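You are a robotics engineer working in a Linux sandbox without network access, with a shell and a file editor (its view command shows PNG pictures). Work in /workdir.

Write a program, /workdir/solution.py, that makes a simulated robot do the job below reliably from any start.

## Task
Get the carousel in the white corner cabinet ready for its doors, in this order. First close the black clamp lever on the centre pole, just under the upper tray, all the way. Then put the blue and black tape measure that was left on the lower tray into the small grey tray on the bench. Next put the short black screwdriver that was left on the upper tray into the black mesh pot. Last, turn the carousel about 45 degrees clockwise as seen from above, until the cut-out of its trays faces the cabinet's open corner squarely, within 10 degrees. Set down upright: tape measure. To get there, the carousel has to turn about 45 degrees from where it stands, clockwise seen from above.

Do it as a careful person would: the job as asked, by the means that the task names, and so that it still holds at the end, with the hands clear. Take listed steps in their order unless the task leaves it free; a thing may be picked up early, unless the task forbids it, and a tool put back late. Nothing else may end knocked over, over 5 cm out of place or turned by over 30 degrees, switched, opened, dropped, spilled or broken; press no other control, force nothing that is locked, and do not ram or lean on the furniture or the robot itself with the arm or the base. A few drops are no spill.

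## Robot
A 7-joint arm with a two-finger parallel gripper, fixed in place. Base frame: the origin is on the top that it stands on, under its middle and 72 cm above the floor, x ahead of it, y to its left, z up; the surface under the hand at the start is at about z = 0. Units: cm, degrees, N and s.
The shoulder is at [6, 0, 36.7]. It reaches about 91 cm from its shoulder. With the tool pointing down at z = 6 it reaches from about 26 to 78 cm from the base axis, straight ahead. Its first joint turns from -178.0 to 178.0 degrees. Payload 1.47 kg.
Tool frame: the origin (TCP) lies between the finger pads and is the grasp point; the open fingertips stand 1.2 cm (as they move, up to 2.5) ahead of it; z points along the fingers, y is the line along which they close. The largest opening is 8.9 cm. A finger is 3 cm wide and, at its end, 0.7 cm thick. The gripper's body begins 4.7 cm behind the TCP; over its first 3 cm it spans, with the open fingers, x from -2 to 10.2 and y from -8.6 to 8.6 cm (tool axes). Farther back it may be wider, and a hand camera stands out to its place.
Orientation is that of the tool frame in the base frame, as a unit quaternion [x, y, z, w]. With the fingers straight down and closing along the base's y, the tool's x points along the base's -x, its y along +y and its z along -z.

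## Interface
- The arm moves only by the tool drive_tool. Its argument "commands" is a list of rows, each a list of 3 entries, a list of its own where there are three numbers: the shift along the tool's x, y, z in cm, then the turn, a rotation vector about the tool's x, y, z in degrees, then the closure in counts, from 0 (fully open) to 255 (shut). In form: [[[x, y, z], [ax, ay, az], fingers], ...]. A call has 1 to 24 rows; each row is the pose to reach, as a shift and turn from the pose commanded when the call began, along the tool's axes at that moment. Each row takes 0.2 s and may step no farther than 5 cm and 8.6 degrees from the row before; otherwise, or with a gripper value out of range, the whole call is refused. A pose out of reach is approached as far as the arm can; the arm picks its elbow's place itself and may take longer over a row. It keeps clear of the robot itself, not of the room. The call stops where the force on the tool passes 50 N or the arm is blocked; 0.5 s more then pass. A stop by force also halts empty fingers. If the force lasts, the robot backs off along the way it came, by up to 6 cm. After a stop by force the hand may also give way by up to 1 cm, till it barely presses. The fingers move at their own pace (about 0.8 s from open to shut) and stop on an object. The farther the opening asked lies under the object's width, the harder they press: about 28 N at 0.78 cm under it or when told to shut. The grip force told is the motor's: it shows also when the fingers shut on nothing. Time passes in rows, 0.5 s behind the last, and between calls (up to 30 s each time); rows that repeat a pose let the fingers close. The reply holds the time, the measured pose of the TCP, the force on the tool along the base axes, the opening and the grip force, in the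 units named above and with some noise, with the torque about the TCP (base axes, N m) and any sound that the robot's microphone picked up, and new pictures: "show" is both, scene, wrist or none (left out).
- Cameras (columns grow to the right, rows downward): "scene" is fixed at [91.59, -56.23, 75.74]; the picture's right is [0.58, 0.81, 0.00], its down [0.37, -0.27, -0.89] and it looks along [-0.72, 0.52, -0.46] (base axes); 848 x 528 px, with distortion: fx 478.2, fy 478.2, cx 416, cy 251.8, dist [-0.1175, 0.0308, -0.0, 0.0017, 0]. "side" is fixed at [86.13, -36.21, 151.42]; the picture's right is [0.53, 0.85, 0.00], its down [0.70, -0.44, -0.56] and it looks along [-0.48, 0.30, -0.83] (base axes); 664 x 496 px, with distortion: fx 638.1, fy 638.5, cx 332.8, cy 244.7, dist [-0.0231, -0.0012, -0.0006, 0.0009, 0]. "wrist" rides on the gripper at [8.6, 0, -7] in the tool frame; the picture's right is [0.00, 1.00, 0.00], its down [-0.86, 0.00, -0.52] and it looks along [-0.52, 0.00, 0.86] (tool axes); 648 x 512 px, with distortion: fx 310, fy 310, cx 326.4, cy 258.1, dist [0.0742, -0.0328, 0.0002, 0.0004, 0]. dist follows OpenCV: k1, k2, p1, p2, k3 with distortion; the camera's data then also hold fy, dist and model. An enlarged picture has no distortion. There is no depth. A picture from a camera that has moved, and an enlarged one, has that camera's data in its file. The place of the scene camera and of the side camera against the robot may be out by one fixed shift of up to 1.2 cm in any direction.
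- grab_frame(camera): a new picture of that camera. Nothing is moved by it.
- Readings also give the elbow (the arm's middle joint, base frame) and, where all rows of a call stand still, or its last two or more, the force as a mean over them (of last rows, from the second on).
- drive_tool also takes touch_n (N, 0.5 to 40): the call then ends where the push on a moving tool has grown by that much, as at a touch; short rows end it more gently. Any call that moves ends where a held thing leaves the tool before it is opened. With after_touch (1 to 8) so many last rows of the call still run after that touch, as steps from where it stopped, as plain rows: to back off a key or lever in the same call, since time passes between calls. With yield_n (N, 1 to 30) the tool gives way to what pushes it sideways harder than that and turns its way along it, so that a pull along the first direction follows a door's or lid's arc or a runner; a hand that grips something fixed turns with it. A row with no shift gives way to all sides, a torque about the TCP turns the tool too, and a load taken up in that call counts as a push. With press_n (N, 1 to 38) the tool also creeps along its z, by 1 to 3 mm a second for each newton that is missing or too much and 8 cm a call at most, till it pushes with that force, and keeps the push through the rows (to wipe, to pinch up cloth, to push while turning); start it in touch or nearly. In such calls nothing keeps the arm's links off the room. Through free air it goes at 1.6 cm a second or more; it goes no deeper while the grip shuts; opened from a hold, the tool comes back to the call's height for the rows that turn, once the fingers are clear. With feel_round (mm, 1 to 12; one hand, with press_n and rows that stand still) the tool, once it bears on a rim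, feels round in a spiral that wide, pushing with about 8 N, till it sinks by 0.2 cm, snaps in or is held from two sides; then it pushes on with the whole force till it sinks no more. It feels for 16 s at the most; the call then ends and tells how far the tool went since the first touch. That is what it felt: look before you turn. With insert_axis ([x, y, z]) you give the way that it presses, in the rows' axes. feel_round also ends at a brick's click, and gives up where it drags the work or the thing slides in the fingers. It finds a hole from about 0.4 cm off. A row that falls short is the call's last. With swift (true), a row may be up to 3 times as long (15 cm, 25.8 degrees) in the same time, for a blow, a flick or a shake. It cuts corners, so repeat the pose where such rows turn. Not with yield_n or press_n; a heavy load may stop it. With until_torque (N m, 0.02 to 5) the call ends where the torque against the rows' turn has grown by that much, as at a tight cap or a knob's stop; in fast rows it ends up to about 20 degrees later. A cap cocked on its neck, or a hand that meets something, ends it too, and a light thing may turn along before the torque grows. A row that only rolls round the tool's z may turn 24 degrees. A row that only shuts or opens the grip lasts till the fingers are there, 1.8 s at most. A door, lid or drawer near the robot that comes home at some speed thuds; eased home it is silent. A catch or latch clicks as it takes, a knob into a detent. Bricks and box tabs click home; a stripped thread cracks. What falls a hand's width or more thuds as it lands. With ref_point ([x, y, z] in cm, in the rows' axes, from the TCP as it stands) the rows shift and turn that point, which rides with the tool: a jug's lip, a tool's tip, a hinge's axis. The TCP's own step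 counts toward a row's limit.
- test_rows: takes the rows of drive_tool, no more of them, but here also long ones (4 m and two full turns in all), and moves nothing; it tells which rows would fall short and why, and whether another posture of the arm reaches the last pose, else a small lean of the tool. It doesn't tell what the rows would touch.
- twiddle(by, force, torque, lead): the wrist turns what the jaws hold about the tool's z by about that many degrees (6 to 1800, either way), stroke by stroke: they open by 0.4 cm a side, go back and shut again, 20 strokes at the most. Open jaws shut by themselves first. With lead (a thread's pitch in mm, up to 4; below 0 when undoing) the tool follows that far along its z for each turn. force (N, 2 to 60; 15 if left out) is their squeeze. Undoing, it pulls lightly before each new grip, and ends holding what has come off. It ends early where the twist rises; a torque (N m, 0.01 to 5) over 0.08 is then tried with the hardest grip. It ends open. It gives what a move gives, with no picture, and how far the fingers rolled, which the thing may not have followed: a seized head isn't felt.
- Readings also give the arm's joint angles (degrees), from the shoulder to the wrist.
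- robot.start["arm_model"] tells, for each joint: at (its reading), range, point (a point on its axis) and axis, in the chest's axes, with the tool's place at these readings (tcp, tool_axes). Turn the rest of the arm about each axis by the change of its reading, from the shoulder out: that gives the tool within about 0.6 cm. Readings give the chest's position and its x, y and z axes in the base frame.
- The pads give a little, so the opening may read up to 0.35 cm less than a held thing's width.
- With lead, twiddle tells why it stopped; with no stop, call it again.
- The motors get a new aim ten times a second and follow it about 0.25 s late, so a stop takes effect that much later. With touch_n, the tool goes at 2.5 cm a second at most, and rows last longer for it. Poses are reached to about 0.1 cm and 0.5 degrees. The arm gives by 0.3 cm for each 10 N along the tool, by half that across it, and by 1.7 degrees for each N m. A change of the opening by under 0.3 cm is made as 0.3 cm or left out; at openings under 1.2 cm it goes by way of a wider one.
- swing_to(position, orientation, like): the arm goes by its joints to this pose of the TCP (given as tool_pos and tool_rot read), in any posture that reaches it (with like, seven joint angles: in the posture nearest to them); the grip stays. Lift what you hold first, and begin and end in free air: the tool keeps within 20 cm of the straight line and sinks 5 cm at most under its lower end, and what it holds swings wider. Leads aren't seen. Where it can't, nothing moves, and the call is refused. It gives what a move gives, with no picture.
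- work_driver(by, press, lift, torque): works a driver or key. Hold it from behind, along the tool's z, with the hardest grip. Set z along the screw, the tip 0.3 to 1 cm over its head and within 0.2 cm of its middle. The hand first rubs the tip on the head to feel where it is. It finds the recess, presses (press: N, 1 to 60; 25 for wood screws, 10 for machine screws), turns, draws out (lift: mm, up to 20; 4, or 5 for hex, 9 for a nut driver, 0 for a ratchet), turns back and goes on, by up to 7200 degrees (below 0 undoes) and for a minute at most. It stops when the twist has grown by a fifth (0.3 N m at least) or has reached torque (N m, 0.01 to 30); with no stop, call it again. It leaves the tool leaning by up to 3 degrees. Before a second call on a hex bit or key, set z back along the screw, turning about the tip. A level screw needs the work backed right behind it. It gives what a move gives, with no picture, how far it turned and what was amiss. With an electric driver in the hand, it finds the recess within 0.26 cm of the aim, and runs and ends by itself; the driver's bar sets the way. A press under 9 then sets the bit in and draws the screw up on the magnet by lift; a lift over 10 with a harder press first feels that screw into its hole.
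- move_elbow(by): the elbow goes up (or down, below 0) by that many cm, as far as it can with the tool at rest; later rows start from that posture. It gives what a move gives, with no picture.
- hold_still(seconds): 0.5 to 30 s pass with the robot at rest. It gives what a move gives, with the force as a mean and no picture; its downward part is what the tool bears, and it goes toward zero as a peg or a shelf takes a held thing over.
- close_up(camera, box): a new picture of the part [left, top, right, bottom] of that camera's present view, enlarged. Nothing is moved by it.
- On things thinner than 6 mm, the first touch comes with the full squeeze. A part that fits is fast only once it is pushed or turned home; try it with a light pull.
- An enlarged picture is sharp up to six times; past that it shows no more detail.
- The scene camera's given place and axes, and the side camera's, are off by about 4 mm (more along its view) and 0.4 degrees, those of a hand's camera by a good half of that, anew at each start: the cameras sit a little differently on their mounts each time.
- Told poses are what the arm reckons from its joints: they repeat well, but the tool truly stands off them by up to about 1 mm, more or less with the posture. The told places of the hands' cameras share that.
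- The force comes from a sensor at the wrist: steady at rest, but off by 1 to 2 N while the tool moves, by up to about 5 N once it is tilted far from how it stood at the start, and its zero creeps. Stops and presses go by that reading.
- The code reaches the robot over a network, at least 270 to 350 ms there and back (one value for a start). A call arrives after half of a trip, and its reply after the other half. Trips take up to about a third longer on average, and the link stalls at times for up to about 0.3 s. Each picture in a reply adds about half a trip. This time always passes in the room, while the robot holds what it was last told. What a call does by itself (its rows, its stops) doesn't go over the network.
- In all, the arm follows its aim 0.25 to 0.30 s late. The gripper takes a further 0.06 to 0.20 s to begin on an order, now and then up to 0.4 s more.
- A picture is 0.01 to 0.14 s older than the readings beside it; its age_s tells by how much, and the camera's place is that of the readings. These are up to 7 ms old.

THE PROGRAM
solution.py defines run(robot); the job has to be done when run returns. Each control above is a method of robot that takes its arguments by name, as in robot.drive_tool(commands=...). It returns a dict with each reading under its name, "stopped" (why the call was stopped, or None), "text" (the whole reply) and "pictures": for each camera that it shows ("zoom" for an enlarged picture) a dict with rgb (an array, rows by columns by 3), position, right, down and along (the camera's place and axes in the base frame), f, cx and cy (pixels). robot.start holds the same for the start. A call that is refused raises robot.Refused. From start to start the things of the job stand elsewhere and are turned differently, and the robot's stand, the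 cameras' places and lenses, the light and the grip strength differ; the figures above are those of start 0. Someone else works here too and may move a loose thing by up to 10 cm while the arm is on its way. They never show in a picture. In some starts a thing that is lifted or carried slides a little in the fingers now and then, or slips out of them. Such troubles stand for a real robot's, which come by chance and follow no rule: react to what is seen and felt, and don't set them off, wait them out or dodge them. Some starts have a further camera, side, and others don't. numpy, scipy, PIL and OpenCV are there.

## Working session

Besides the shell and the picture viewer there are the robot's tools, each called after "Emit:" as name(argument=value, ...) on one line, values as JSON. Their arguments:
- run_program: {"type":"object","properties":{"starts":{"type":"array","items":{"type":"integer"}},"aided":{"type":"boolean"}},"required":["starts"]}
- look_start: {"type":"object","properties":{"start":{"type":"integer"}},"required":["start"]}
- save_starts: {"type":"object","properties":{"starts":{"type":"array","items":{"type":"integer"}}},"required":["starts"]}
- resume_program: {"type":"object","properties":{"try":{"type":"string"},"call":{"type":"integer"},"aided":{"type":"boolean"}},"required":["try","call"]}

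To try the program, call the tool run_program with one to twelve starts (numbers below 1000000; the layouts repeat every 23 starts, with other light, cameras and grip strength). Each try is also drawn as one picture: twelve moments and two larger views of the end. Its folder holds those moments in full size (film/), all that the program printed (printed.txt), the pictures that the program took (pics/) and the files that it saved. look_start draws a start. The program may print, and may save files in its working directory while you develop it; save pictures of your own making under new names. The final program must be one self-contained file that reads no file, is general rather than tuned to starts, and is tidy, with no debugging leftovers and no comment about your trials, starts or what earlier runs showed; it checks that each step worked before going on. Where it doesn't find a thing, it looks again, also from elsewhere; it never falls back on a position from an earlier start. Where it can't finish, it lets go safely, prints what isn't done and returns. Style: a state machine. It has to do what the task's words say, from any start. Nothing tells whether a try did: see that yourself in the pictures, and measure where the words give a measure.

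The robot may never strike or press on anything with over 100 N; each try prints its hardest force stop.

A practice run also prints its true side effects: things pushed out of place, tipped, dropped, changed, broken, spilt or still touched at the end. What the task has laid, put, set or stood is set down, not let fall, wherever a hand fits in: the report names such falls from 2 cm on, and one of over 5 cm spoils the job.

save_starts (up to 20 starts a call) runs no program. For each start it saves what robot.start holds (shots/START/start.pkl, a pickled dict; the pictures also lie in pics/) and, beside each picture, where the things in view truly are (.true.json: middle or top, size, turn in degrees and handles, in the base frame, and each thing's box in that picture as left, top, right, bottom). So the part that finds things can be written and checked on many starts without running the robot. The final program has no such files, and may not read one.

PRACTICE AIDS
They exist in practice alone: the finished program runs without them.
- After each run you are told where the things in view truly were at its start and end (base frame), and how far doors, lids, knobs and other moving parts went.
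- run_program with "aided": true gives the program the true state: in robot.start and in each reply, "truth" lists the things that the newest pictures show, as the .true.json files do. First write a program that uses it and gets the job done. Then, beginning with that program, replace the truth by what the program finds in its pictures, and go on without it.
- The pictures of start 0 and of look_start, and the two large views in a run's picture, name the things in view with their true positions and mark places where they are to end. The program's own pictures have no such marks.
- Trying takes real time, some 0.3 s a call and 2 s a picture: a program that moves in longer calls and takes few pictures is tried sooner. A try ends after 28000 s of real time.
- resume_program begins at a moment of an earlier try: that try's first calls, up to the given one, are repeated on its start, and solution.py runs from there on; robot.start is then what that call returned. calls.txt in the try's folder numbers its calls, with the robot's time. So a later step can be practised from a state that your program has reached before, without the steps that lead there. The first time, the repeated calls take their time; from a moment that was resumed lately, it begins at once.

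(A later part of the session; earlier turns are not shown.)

```bash
cd /workdir; cat > summ.py <<'E'
import json,pickle,sys,numpy as np,os
for s in sorted(int(x) for x in os.listdir('shots')):
    d=pickle.load(open(f'shots/{s}/start.pkl','rb'))
    T={}
    for c in d['pictures']:
        for t in json.load(open(f'shots/{s}/pics/000_{c}.true.json'))['things']: T[t['name']]=t
    C=T['carousel'];P=np.array(C['pivot'][:2]);h=np.array(C['handles'])[:,:2].mean(0)-P
    a=np.degrees(np.arctan2(h[1],h[0]))
    def pol(p):
        v=np.array(p[:2])-P; return '(r%.1f a%.0f)'%(np.hypot(*v),(np.degrees(np.arctan2(v[1],v[0]))-a+180)%360-180)
    tp=T.get('tape measure');sd=T.get('stubby screwdriver');pp=T.get('pen pot');g=T.get('grey fittings tray');L=T.get('tray clamp lever')
    print(s,len(d['pictures']),'piv',P,'cut %.1f'%a,C['now'],'lev',L and pol(L['pivot']),'tape',tp and (tp['centre'][:2],pol(tp['centre']),tp['yaw']),'sd',sd and (sd['centre'][:2],pol(sd['centre']),sd['yaw']),'pot',pp and pp['centre'][:2],'tray',g and (g['top'][:2],g['yaw']))
E
python3 summ.py
python3 - <<'E'
import cv2,numpy as np
for k,(a,b) in enumerate([(0,12),(12,23)]):
    ims=[cv2.resize(cv2.imread(f'/workdir/shots/{s}/pics/000_scene.png'),(636,396)) for s in range(a,b)]
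    for i,im in enumerate(ims): cv2.putText(im,str(a+i),(5,25),0,0.9,(0,255,255),2)
    while len(ims)<12: ims.append(ims[0]*0)
    cv2.imwrite(f'/workdir/m{k}.png',np.vstack([np.hstack(ims[i:i+3]) for i in range(0,12,3)]))
E
```

```text
0 3 piv [21.2 69.3] cut -45.0 45.0 lev (r7.4 a-93) tape ([20.8, 35.5], '(r33.8 a-46)', 128.0) sd ([13.5, 45.8], '(r24.7 a-63)', -141.0) pot [9.9, -18.9] tray ([27.4, -26.9], -54.0)
1 3 piv [28.3 62.2] cut -45.0 45.0 lev (r7.4 a-93) tape ([27.2, 28.7], '(r33.5 a-47)', 118.0) sd ([15.4, 41.4], '(r24.5 a-77)', 62.0) pot [19.6, -26.2] tray ([35.1, -39.3], -160.0)
2 3 piv [24.7 65.8] cut -45.0 45.0 lev (r7.4 a-93) tape ([21.5, 50.6], '(r15.5 a-57)', -78.0) sd ([23.8, 39.8], '(r26.0 a-47)', -58.0) pot [10.9, -18.5] tray ([19.5, -29.5], 139.0)
3 3 piv [21.2 69.3] cut -45.0 45.0 lev (r7.4 a-93) tape ([7.9, 37.8], '(r34.2 a-68)', 74.0) sd ([19.4, 51.6], '(r17.8 a-51)', 70.0) pot [19.0, -20.0] tray ([32.5, -36.6], 107.0)
4 3 piv [21.2 69.3] cut -45.0 45.0 lev (r7.4 a-93) tape ([10.1, 45.4], '(r26.4 a-70)', 169.0) sd ([11.9, 53.2], '(r18.6 a-75)', 104.0) pot [18.3, -22.3] tray ([35.0, -33.1], -145.0)
5 3 piv [24.7 65.8] cut -44.9 45.0 lev (r7.4 a-93) tape ([9.7, 36.3], '(r33.1 a-72)', -61.0) sd ([20.9, 32.0], '(r34.0 a-51)', -149.0) pot [13.5, -21.3] tray ([34.5, -31.1], -16.0)
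6 3 piv [21.2 69.3] cut -45.0 45.0 lev (r7.4 a-93) tape ([17.5, 45.9], '(r23.7 a-54)', -132.0) sd ([18.9, 52.1], '(r17.4 a-53)', 124.0) pot [13.0, -22.1] tray ([30.3, -36.7], -17.0)
7 3 piv [28.3 62.2] cut -45.0 45.0 lev (r7.4 a-93) tape ([29.7, 46.5], '(r15.8 a-40)', 80.0) sd ([17.6, 50.3], '(r16.0 a-87)', 141.0) pot [18.5, -23.3] tray ([33.4, -37.1], -58.0)
8 3 piv [21.2 69.3] cut -45.0 45.0 lev (r7.4 a-93) tape ([10.0, 48.6], '(r23.5 a-73)', -54.0) sd ([17.9, 40.4], '(r29.1 a-52)', -3.0) pot [20.2, -24.4] tray ([29.3, -37.6], 42.0)
9 3 piv [21.2 69.3] cut -45.0 45.0 lev (r7.4 a-93) tape ([18.1, 43.2], '(r26.3 a-52)', 91.0) sd ([21.1, 42.6], '(r26.7 a-45)', -146.0) pot [13.6, -19.2] tray ([32.7, -24.7], -141.0)
10 3 piv [28.3 62.2] cut -45.0 45.0 lev (r7.4 a-93) tape ([23.1, 40.6], '(r22.2 a-59)', 14.0) sd ([30.1, 46.2], '(r16.1 a-39)', -24.0) pot [14.8, -23.2] tray ([33.1, -28.1], -40.0)
11 3 piv [24.7 65.8] cut -45.0 45.0 lev (r7.4 a-93) tape ([17.3, 33.2], '(r33.4 a-58)', 45.0) sd ([14.5, 38.5], '(r29.1 a-65)', 16.0) pot [17.9, -24.0] tray ([40.8, -35.8], 50.0)
12 3 piv [21.2 69.3] cut -45.0 45.0 lev (r7.4 a-93) tape ([14.1, 56.3], '(r14.8 a-74)', 178.0) sd ([6.4, 42.9], '(r30.3 a-74)', 167.0) pot [14.6, -21.1] tray ([28.8, -38.2], 69.0)
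13 3 piv [17.7 72.8] cut -45.0 45.0 lev (r7.4 a-93) tape ([10.7, 41.8], '(r31.8 a-58)', -12.0) sd ([7.6, 47.7], '(r27.1 a-67)', 141.0) pot [10.5, -20.2] tray ([26.0, -32.9], 98.0)
14 3 piv [64. 39.] cut -90.0 45.0 lev (r7.4 a-93) tape ([40.8, 25.3], '(r26.9 a-59)', 117.0) sd ([43.0, 33.0], '(r21.8 a-74)', -170.0) pot [4.7, -22.3] tray ([4.3, -44.1], 27.0)
15 3 piv [21.2 69.3] cut -45.0 45.0 lev (r7.4 a-93) tape ([23.6, 39.9], '(r29.5 a-40)', 72.0) sd ([20.0, 34.4], '(r34.9 a-47)', -153.0) pot [16.9, -19.9] tray ([33.4, -38.9], -83.0)
16 3 piv [28.3 62.2] cut -45.0 45.0 lev (r7.4 a-93) tape ([16.1, 45.2], '(r20.9 a-81)', 116.0) sd ([16.0, 35.4], '(r29.5 a-70)', 155.0) pot [22.2, -15.1] tray ([41.1, -32.6], -129.0)
17 3 piv [28.3 62.2] cut -45.0 45.0 lev (r7.4 a-93) tape ([18.3, 42.6], '(r22.0 a-72)', 90.0) sd ([32.1, 40.2], '(r22.3 a-35)', -35.0) pot [18.7, -30.3] tray ([40.8, -38.2], -93.0)
18 3 piv [64. 34.] cut -90.0 45.0 lev (r7.4 a-93) tape ([41.7, 16.1], '(r28.6 a-51)', 3.0) sd ([35.0, 23.8], '(r30.7 a-71)', 125.0) pot [2.6, -31.1] tray ([0.3, -45.6], 66.0)
19 3 piv [21.2 69.3] cut -45.0 45.0 lev (r7.4 a-93) tape ([20.4, 38.0], '(r31.3 a-46)', -66.0) sd ([20.0, 51.1], '(r18.2 a-49)', 125.0) pot [19.8, -15.7] tray ([26.0, -34.1], -46.0)
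20 3 piv [21.2 69.3] cut -45.0 45.0 lev (r7.4 a-93) tape ([17.2, 57.4], '(r12.6 a-64)', 150.0) sd ([7.0, 56.4], '(r19.2 a-93)', 118.0) pot [10.6, -20.8] tray ([32.4, -31.5], -179.0)
21 3 piv [28.3 62.2] cut -45.0 45.0 lev (r7.4 a-93) tape ([17.9, 42.0], '(r22.7 a-72)', -61.0) sd ([22.0, 45.4], '(r17.9 a-66)', 132.0) pot [17.4, -16.5] tray ([36.2, -31.9], -101.0)
22 3 piv [21.2 69.3] cut -45.0 45.0 lev (r7.4 a-93) tape ([5.8, 42.8], '(r30.6 a-75)', 11.0) sd ([16.4, 47.9], '(r21.9 a-58)', -53.0) pot [24.0, -17.0] tray ([26.8, -35.6], 141.0)
```

View /workdir/m0.png

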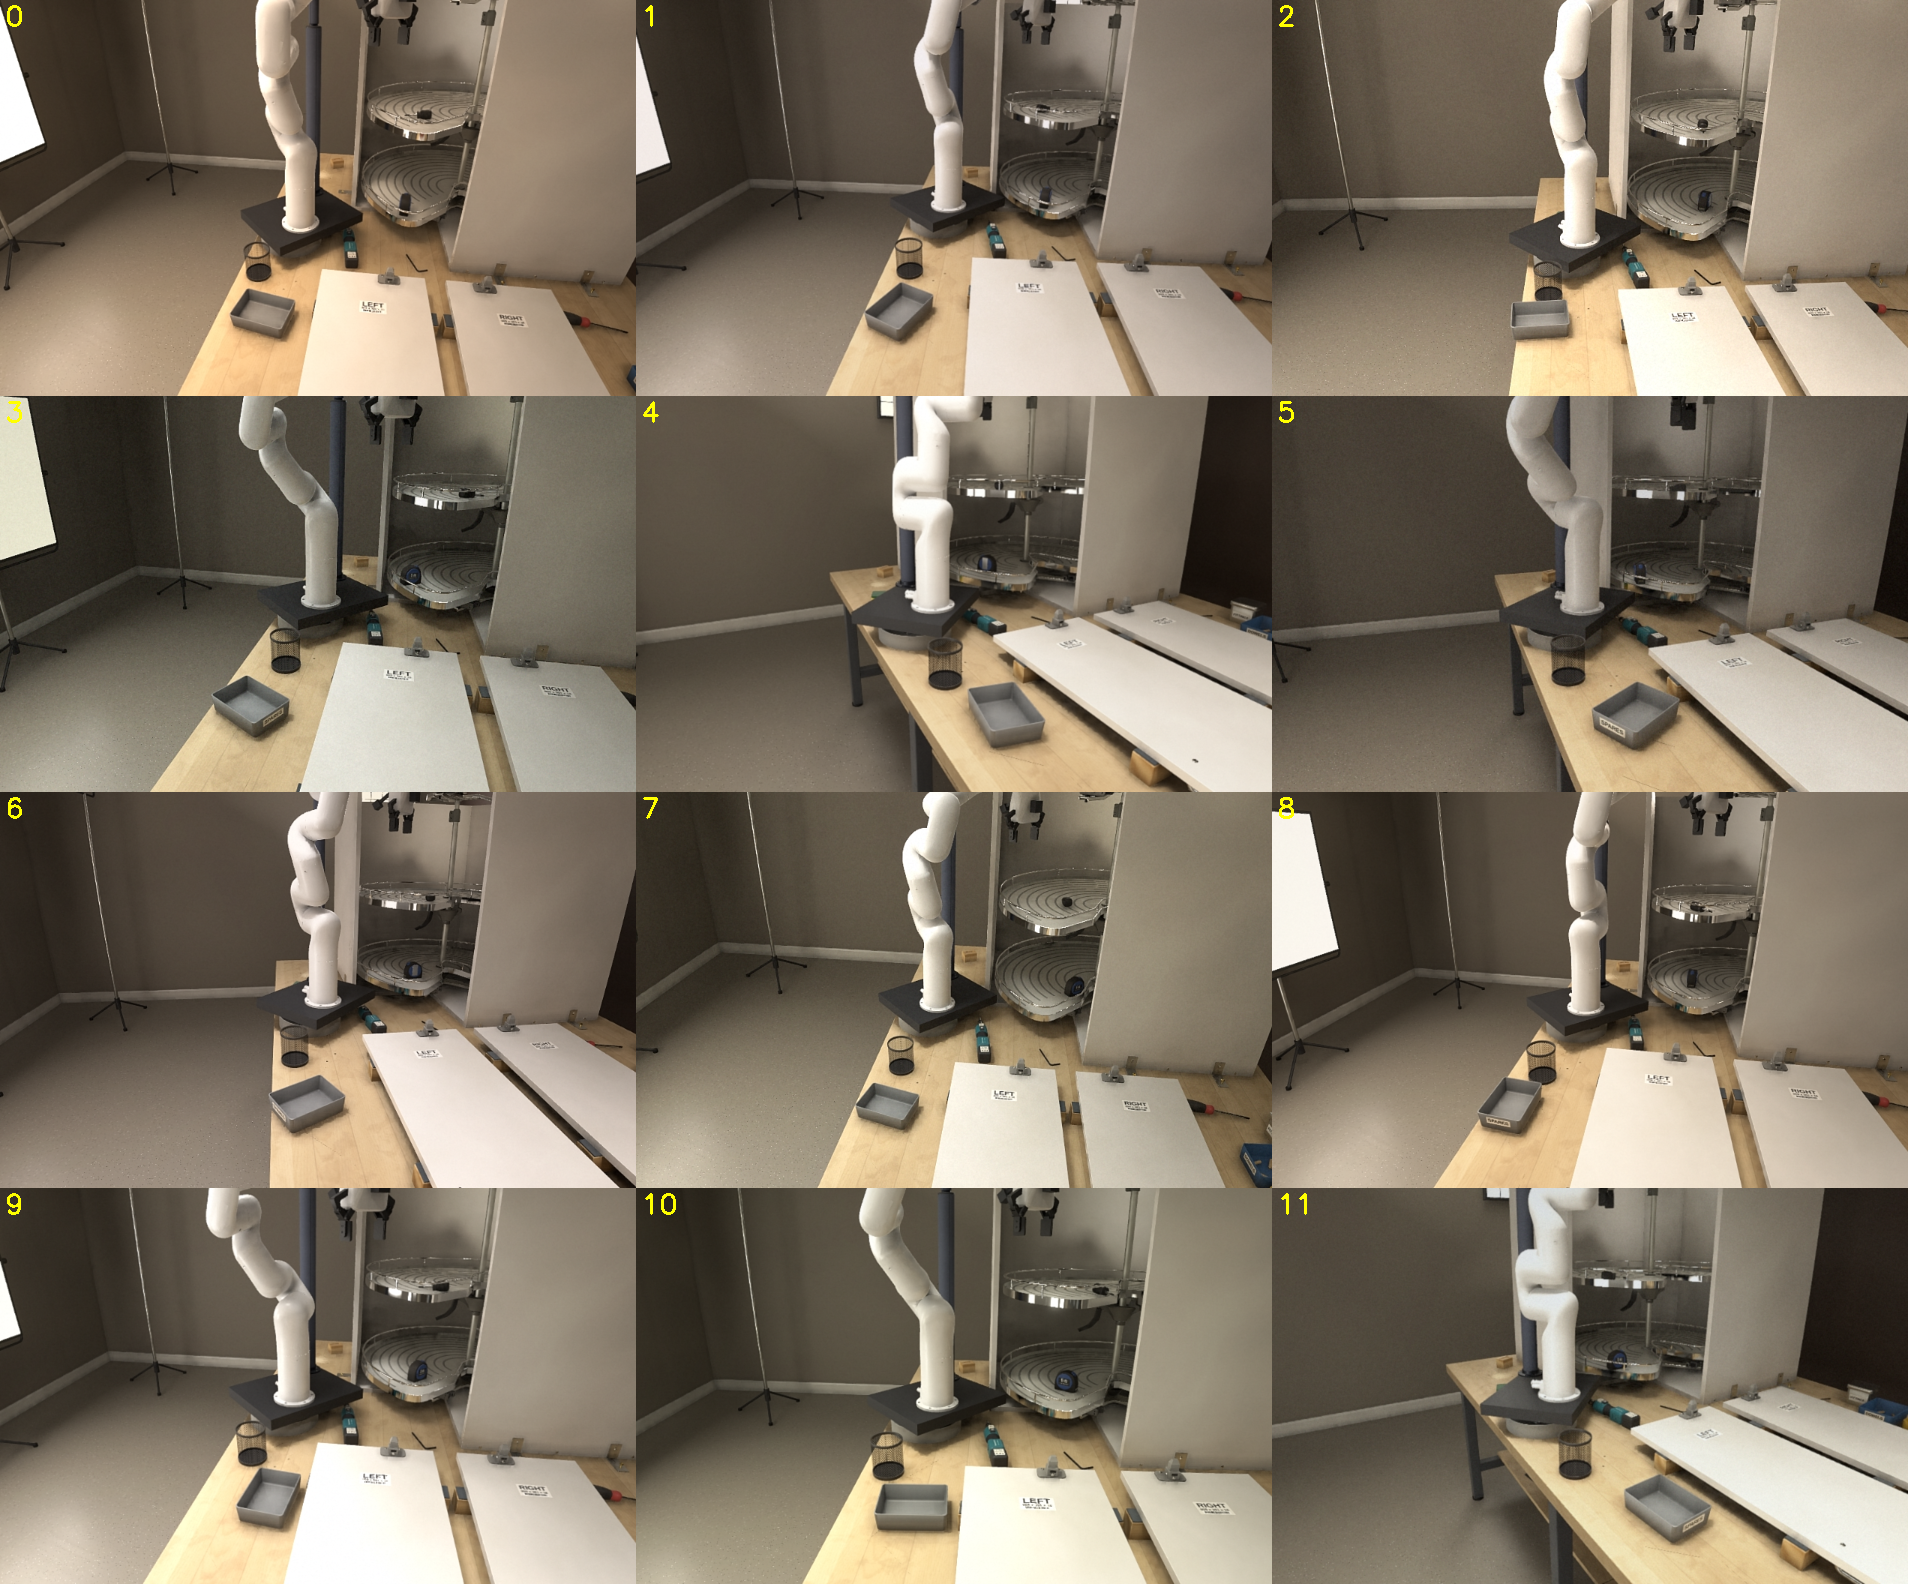

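View /workdir/m1.png

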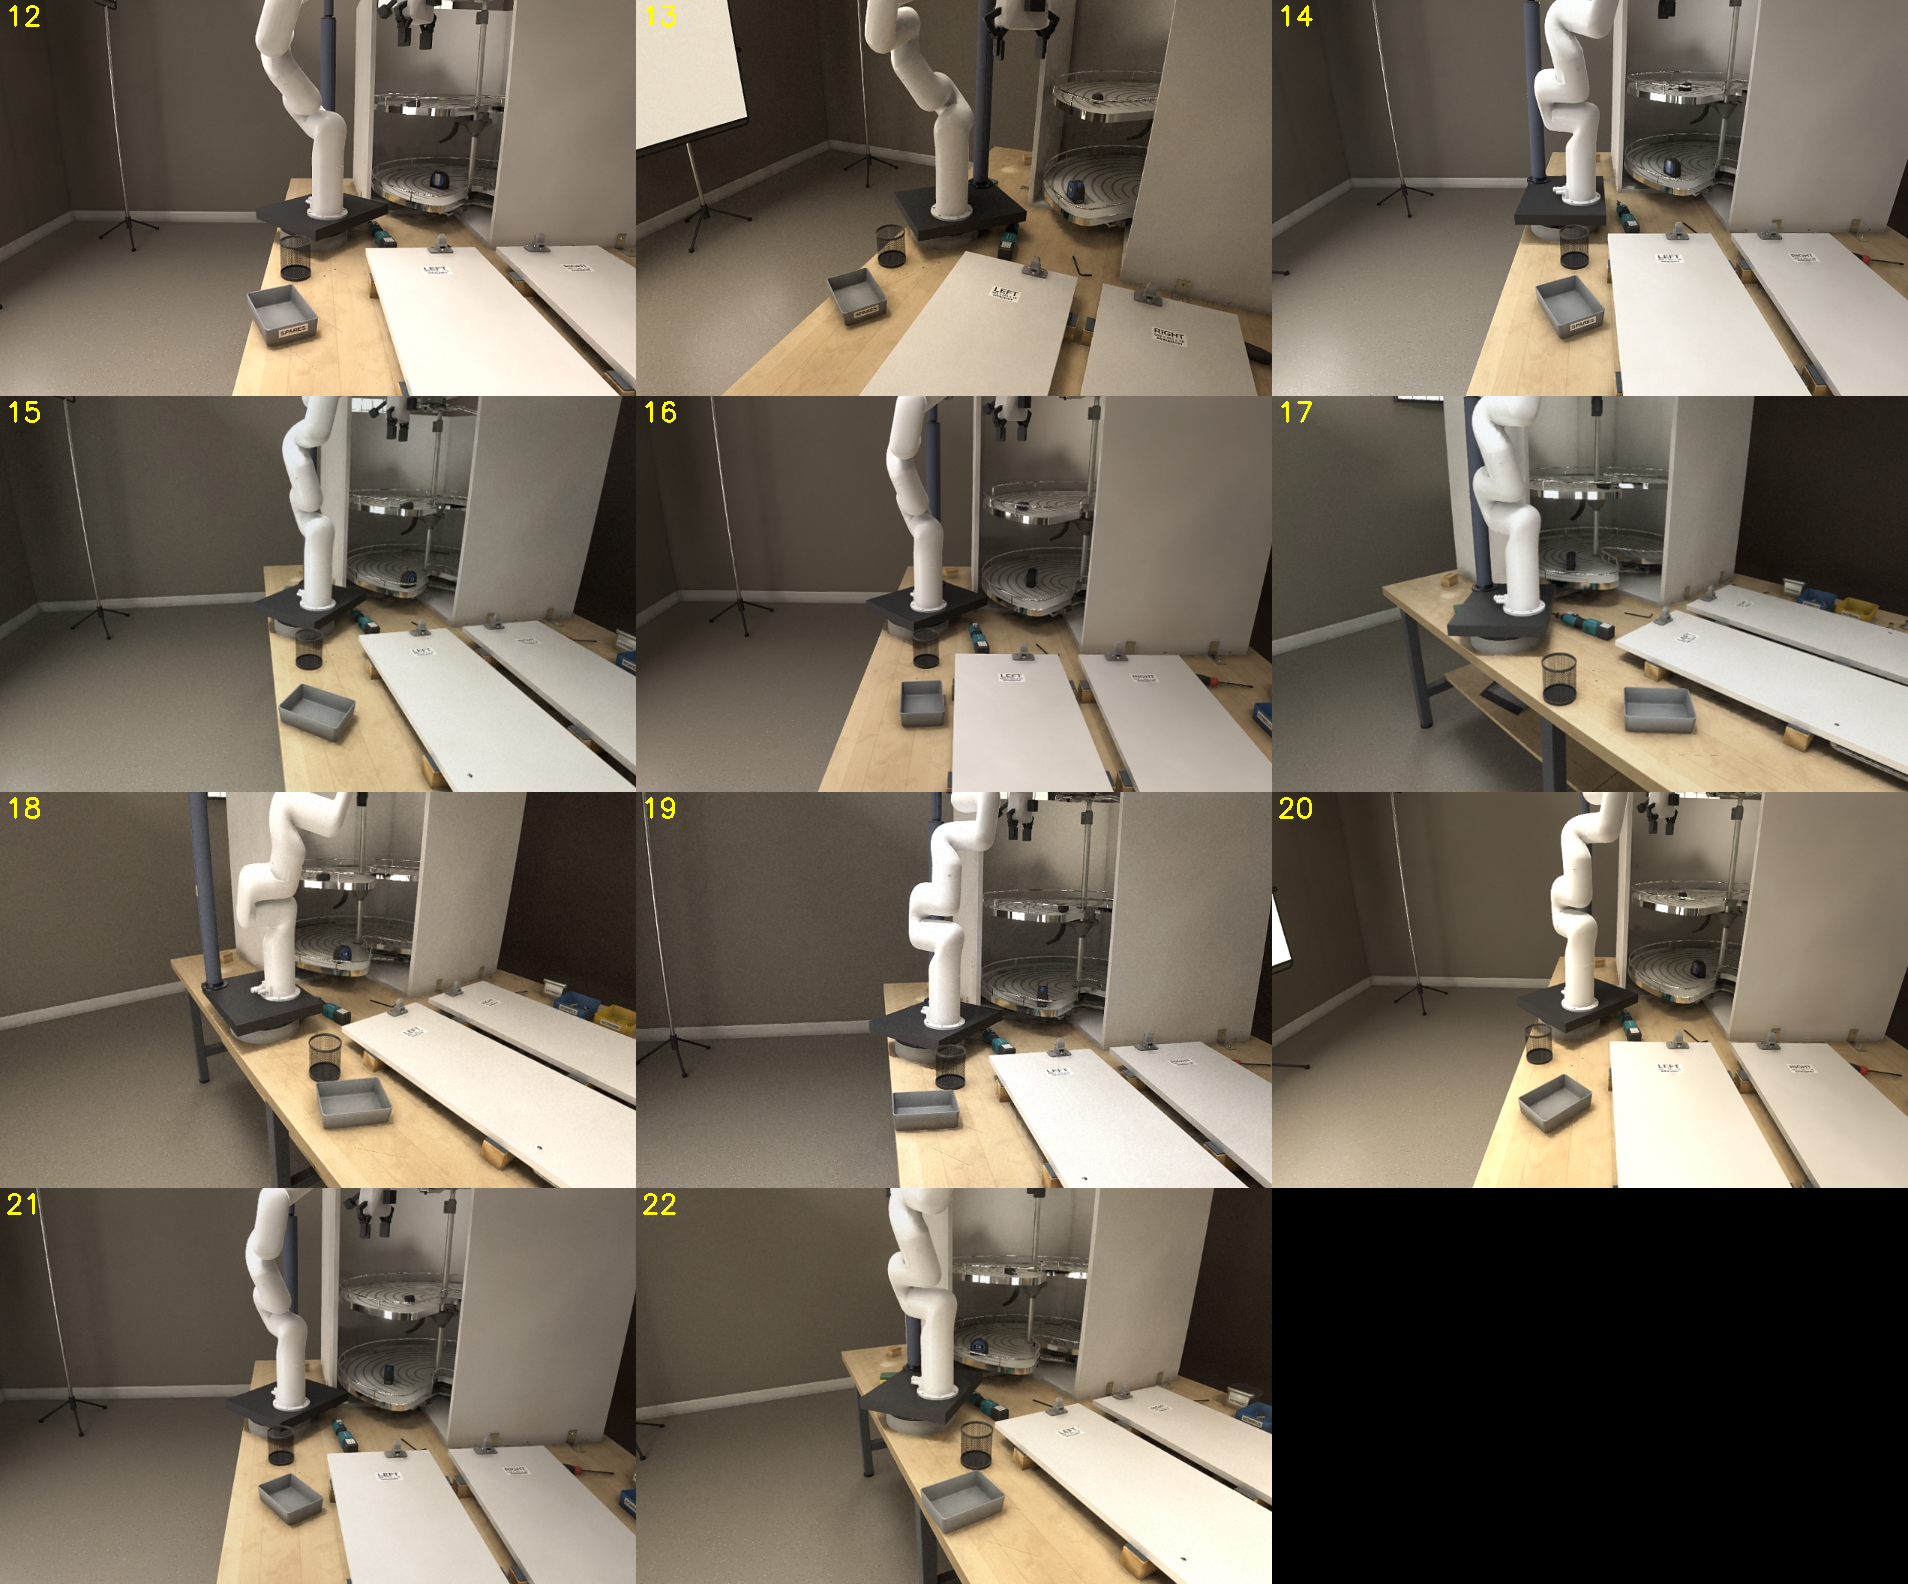

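```bash
cd /workdir; python3 - <<'E'
import cv2,numpy as np
for cam in ['side','wrist']:
    ims=[cv2.resize(cv2.imread(f'/workdir/shots/{s}/pics/000_{cam}.png'),(480,370)) for s in [1,2,3,4,5,7,8,13,14,17,18,20]]
    cv2.imwrite(f'/workdir/m_{cam}.png',np.vstack([np.hstack(ims[i:i+4]) for i in range(0,12,4)]))
import pickle
for s in range(23):
    d=pickle.load(open(f'shots/{s}/start.pkl','rb'))
    print(s,d['tool_pos'],d['tool_rot'],d['joint angles'],d['pictures']['side']['position'],d['pictures']['wrist']['f'],d['pictures']['wrist']['cx'],d['pictures']['wrist']['dist'][:2])
E
```

```text
0 [30.84, 8.61, 69.96] [-0.001, 1.0, 0.001, 0.001] [73.2, -19.0, -30.8, 63.1, -13.1, 132.4, -145.2] [ 86.13 -36.21 151.42] 310.0 326.4 [ 0.0742 -0.0328]
1 [20.88, 24.26, 66.79] [-0.001, 1.0, -0.001, 0.0] [47.2, -17.2, 7.2, 73.8, 2.5, 123.3, -124.6] [  23.68 -105.96   62.8 ] 310.0 326.4 [ 0.0742 -0.0328]
2 [28.45, 14.85, 69.62] [-0.001, 1.0, 0.0, 0.0] [54.8, -14.7, -13.6, 64.2, -4.5, 130.1, -141.3] [106.12 -95.71 151.27] 310.0 326.4 [ 0.0742 -0.0328]
3 [32.68, 0.9, 58.91] [0.0, 1.0, 0.001, -0.002] [56.2, -38.1, -26.7, 99.3, -17.5, 114.8, -152.9] [  84.9  -121.91   58.81] 310.0 326.4 [ 0.0742 -0.0328]
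4 [9.33, 38.09, 66.75] [0.0, 1.0, -0.001, 0.0] [75.8, 3.0, 10.1, 52.6, -0.6, 124.5, -94.5] [  65.62 -171.58   60.07] 310.0 326.4 [ 0.0742 -0.0328]
5 [32.63, -1.72, 58.91] [0.001, 1.0, 0.0, -0.001] [58.4, -40.8, -29.0, 99.1, -20.7, 116.4, -153.8] [ 143.9  -129.61   61.35] 310.0 326.4 [ 0.0742 -0.0328]
6 [17.47, 26.87, 66.74] [-0.001, 1.0, 0.0, 0.0] [63.4, -15.8, 2.3, 72.9, 0.7, 122.9, -114.1] [134.8  -78.19  63.45] 310.0 326.4 [ 0.0742 -0.0328]
7 [15.36, 28.11, 66.72] [0.0, 1.0, -0.001, 0.0] [70.2, -15.1, 1.0, 72.3, 0.3, 122.9, -108.7] [ 72.   -53.57 111.03] 310.0 326.4 [ 0.0742 -0.0328]
8 [30.77, 24.18, 66.8] [0.0, 1.0, 0.0, 0.0] [37.6, -5.4, 5.7, 62.4, 0.7, 122.9, -136.3] [ 44.93 -85.59  90.41] 310.0 326.4 [ 0.0742 -0.0328]
9 [32.73, 0.75, 59.04] [0.001, 1.0, 0.0, 0.001] [43.1, -34.9, -21.4, 99.9, -13.1, 112.5, -159.7] [ 109.29 -109.9   135.99] 310.0 326.4 [ 0.0742 -0.0328]
10 [31.07, 9.24, 58.98] [0.0, 1.0, 0.001, 0.001] [60.4, -34.8, -20.8, 100.0, -12.7, 112.3, -141.9] [ 144.43 -117.41   83.84] 310.0 326.4 [ 0.0742 -0.0328]
11 [12.28, 33.55, 66.78] [0.0, 1.0, 0.0, 0.0] [70.7, -6.5, 7.2, 63.6, 1.0, 122.8, -101.5] [ 122.49 -152.34   66.93] 310.0 326.4 [ 0.0742 -0.0328]
12 [32.62, 2.0, 58.92] [-0.001, 1.0, -0.001, -0.001] [63.0, -39.5, -28.0, 99.2, -19.4, 115.7, -148.0] [ 128.75 -143.27   59.68] 310.0 326.4 [ 0.0742 -0.0328]
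13 [32.36, 4.22, 58.94] [0.0, 1.0, 0.0, 0.0] [57.5, -36.6, -24.3, 99.7, -15.5, 113.6, -148.8] [ 75.49 -25.28 118.09] 310.0 326.4 [ 0.0742 -0.0328]
14 [31.29, 6.83, 66.79] [0.0, 1.0, 0.0, 0.001] [69.9, -26.6, -27.8, 76.2, -15.1, 126.7, -144.5] [   0.54 -177.69   94.17] 310.0 326.4 [ 0.0742 -0.0328]
15 [21.22, 23.94, 66.8] [-0.001, 1.0, 0.0, 0.0] [50.2, -17.3, 4.6, 74.0, 1.7, 123.2, -124.6] [ 106.08 -158.02   69.62] 310.0 326.4 [ 0.0742 -0.0328]
16 [29.09, 13.44, 66.78] [0.0, 1.0, 0.0, 0.0] [61.6, -21.8, -17.8, 76.1, -7.9, 124.5, -139.5] [ 104.53 -205.48   92.93] 310.0 326.4 [ 0.0742 -0.0328]
17 [27.15, 16.94, 66.82] [0.001, 1.0, 0.0, 0.001] [51.2, -19.6, -7.4, 75.7, -3.1, 123.6, -137.3] [  79.9  -135.52   62.43] 310.0 326.4 [ 0.0742 -0.0328]
18 [31.99, 0.4, 66.77] [-0.001, 1.0, -0.001, 0.0] [80.3, -34.1, -33.6, 75.0, -24.6, 131.7, -145.5] [  39.33 -112.24   57.08] 310.0 326.4 [ 0.0742 -0.0328]
19 [9.26, 38.03, 66.77] [-0.001, 1.0, 0.0, 0.0] [86.2, 2.8, -1.2, 52.9, 0.0, 124.4, -95.0] [102.1  -54.03  58.85] 310.0 326.4 [ 0.0742 -0.0328]
20 [8.92, 35.94, 66.76] [0.0, 1.0, 0.0, 0.0] [77.5, -2.3, 7.3, 59.0, 0.4, 123.3, -95.0] [ 136.59 -127.4    77.19] 310.0 326.4 [ 0.0742 -0.0328]
21 [30.51, 9.97, 66.81] [0.001, 1.0, -0.002, 0.002] [67.8, -24.3, -24.3, 76.1, -12.3, 125.6, -141.7] [  90.47 -128.92  138.97] 310.0 326.4 [ 0.0742 -0.0328]
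22 [30.11, 10.88, 66.81] [0.0, 1.0, 0.0, 0.0] [69.3, -24.1, -24.2, 76.1, -11.9, 125.5, -139.9] [ 106.47 -103.88   61.68] 310.0 326.4 [ 0.0742 -0.0328]
```

View /workdir/m_side.png

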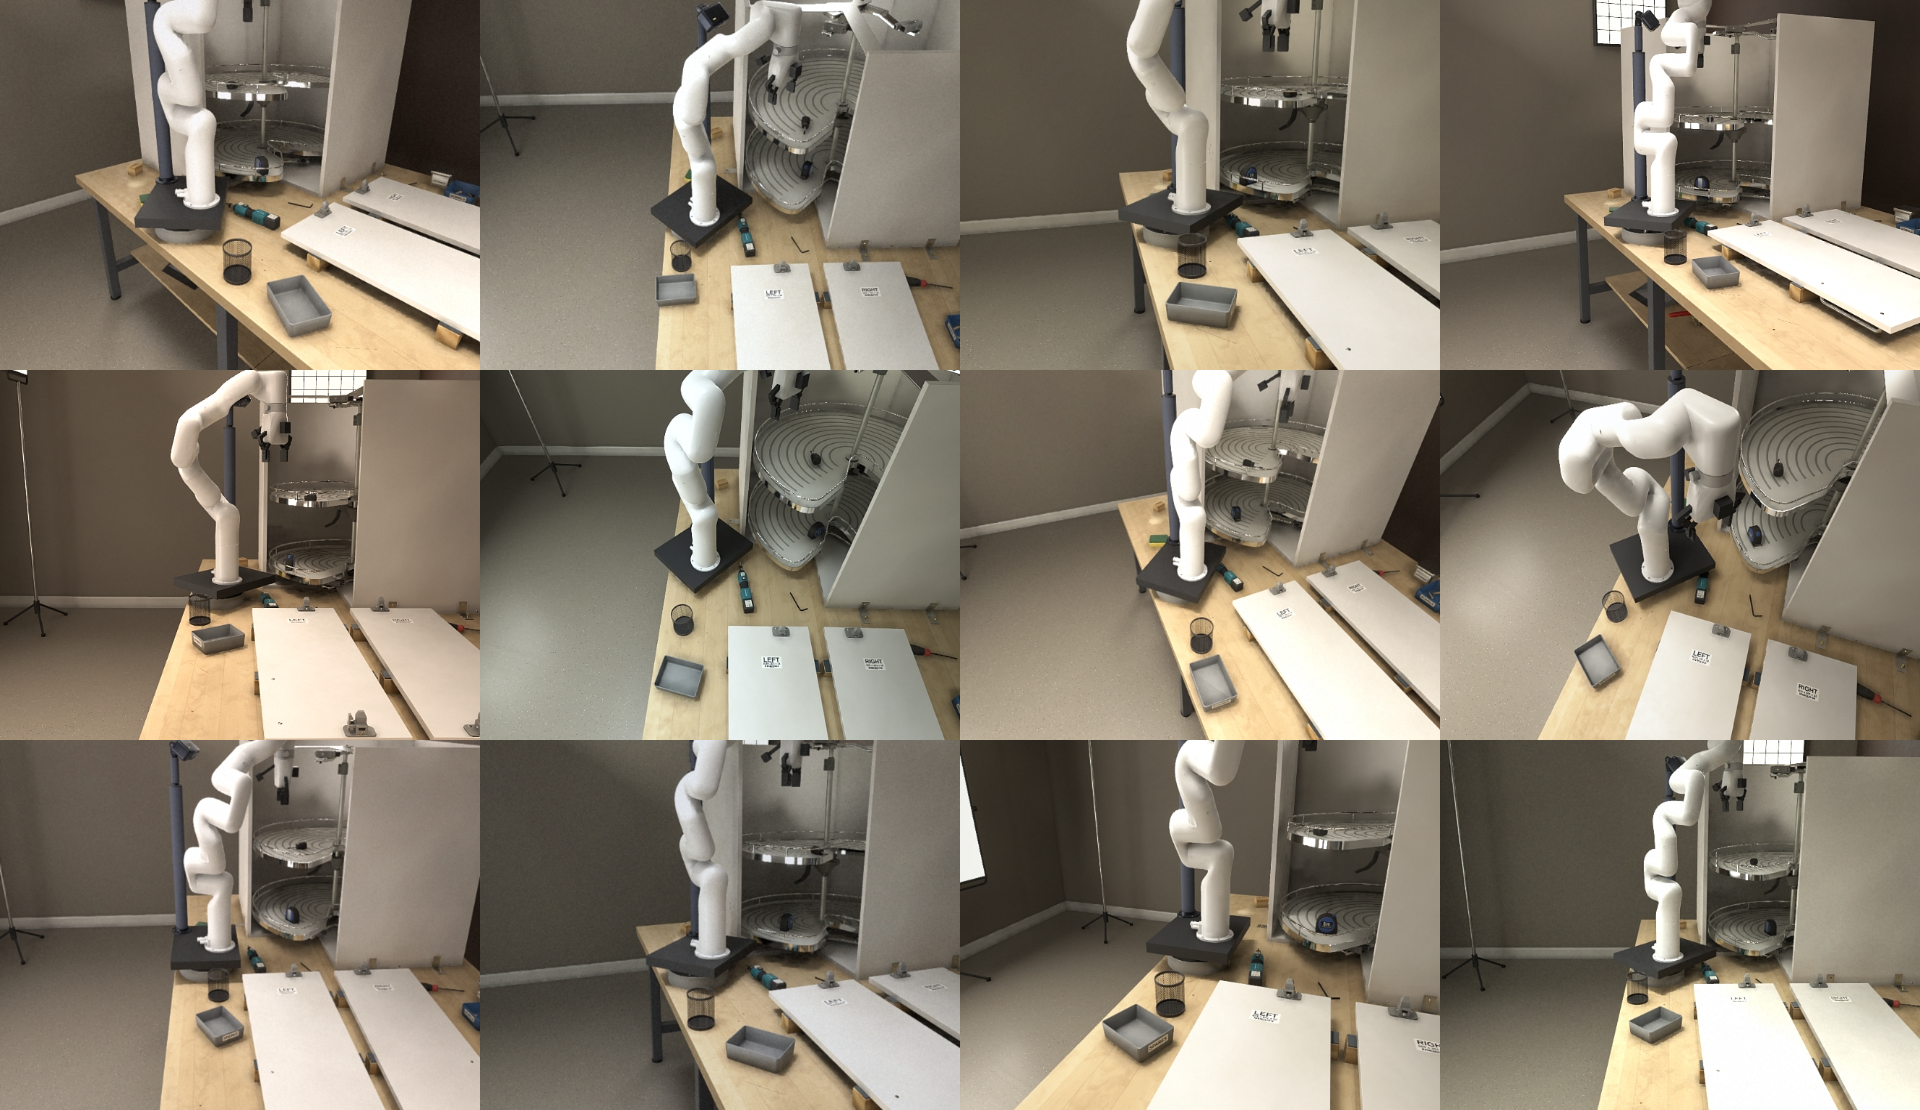

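View /workdir/m_wrist.png

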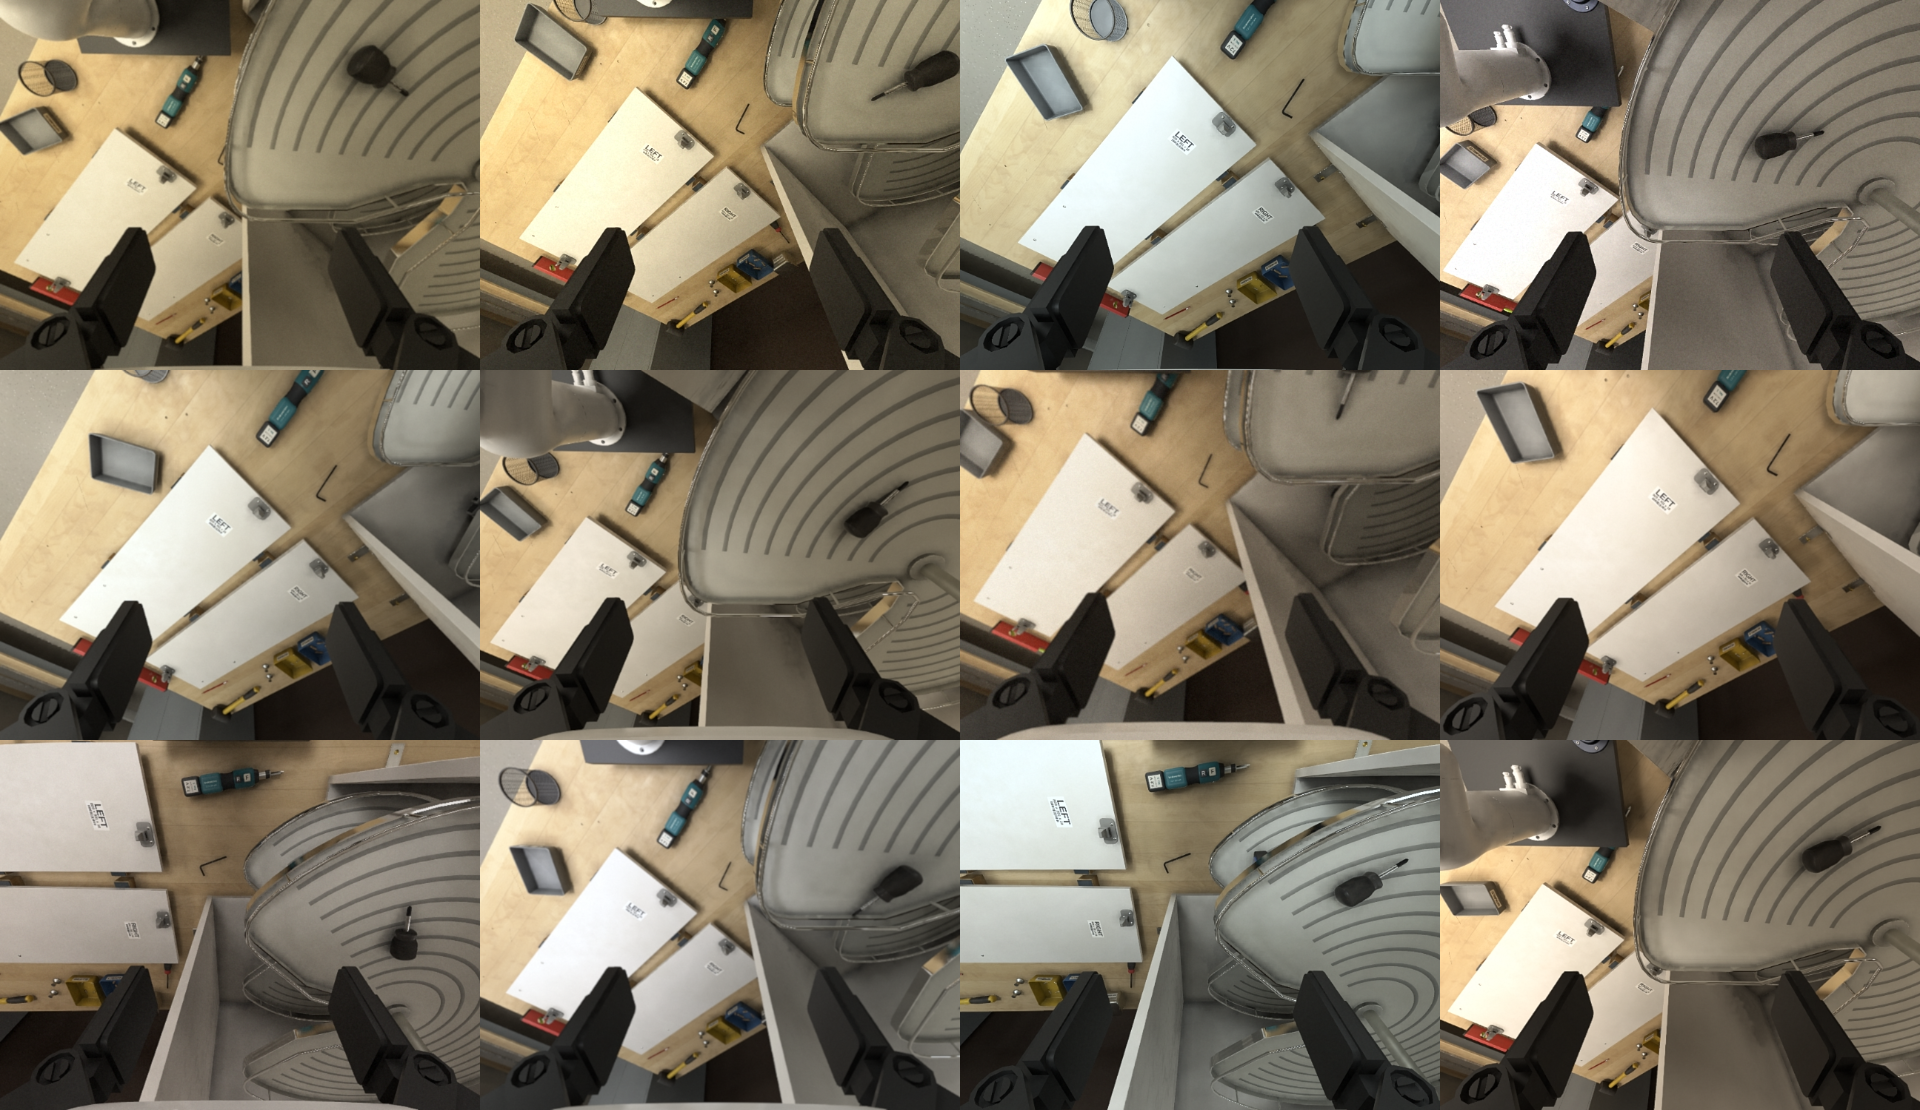

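```bash
cd /workdir; cat > solution.py <<'E'
import numpy as np
def run(robot):
    for t in robot.start['truth'] if isinstance(robot.start['truth'],list) else [robot.start['truth']]:
        print(t)
    def proj(c,p):
        v=np.array(p)-c['position']; z=v@c['along']
        return c['cx']+c['f']*(v@c['right'])/z, c['cy']+c['f']*(v@c['down'])/z, c['f']/z
    T={t['name']:t for t in robot.start['truth']}
    for cam in ['scene','side']:
        c=robot.start['pictures'][cam]
        H,W=c['rgb'].shape[:2]
        piv=T['carousel']['pivot']
        for p,r in [(T['tray clamp lever']['centre'],18),(T['tape measure']['centre'],15),([piv[0],piv[1]-15,42],40),(np.array(robot.start['tool_pos'])+[0,0,10],25)]:
            u,v,s=proj(c,p)
            box=[max(0,u-r*s),max(0,v-r*s*.75),min(W,u+r*s),min(H,v+r*s*.75)]
            try:
                r_=robot.close_up(camera=cam,box=[int(b) for b in box])
                print(cam,box,{k:(v if k!='rgb' else v.shape) for k,v in r_['pictures']['zoom'].items()}, r_['text'])
            except Exception as e: print(e)
E
```

```text
(no output)
```

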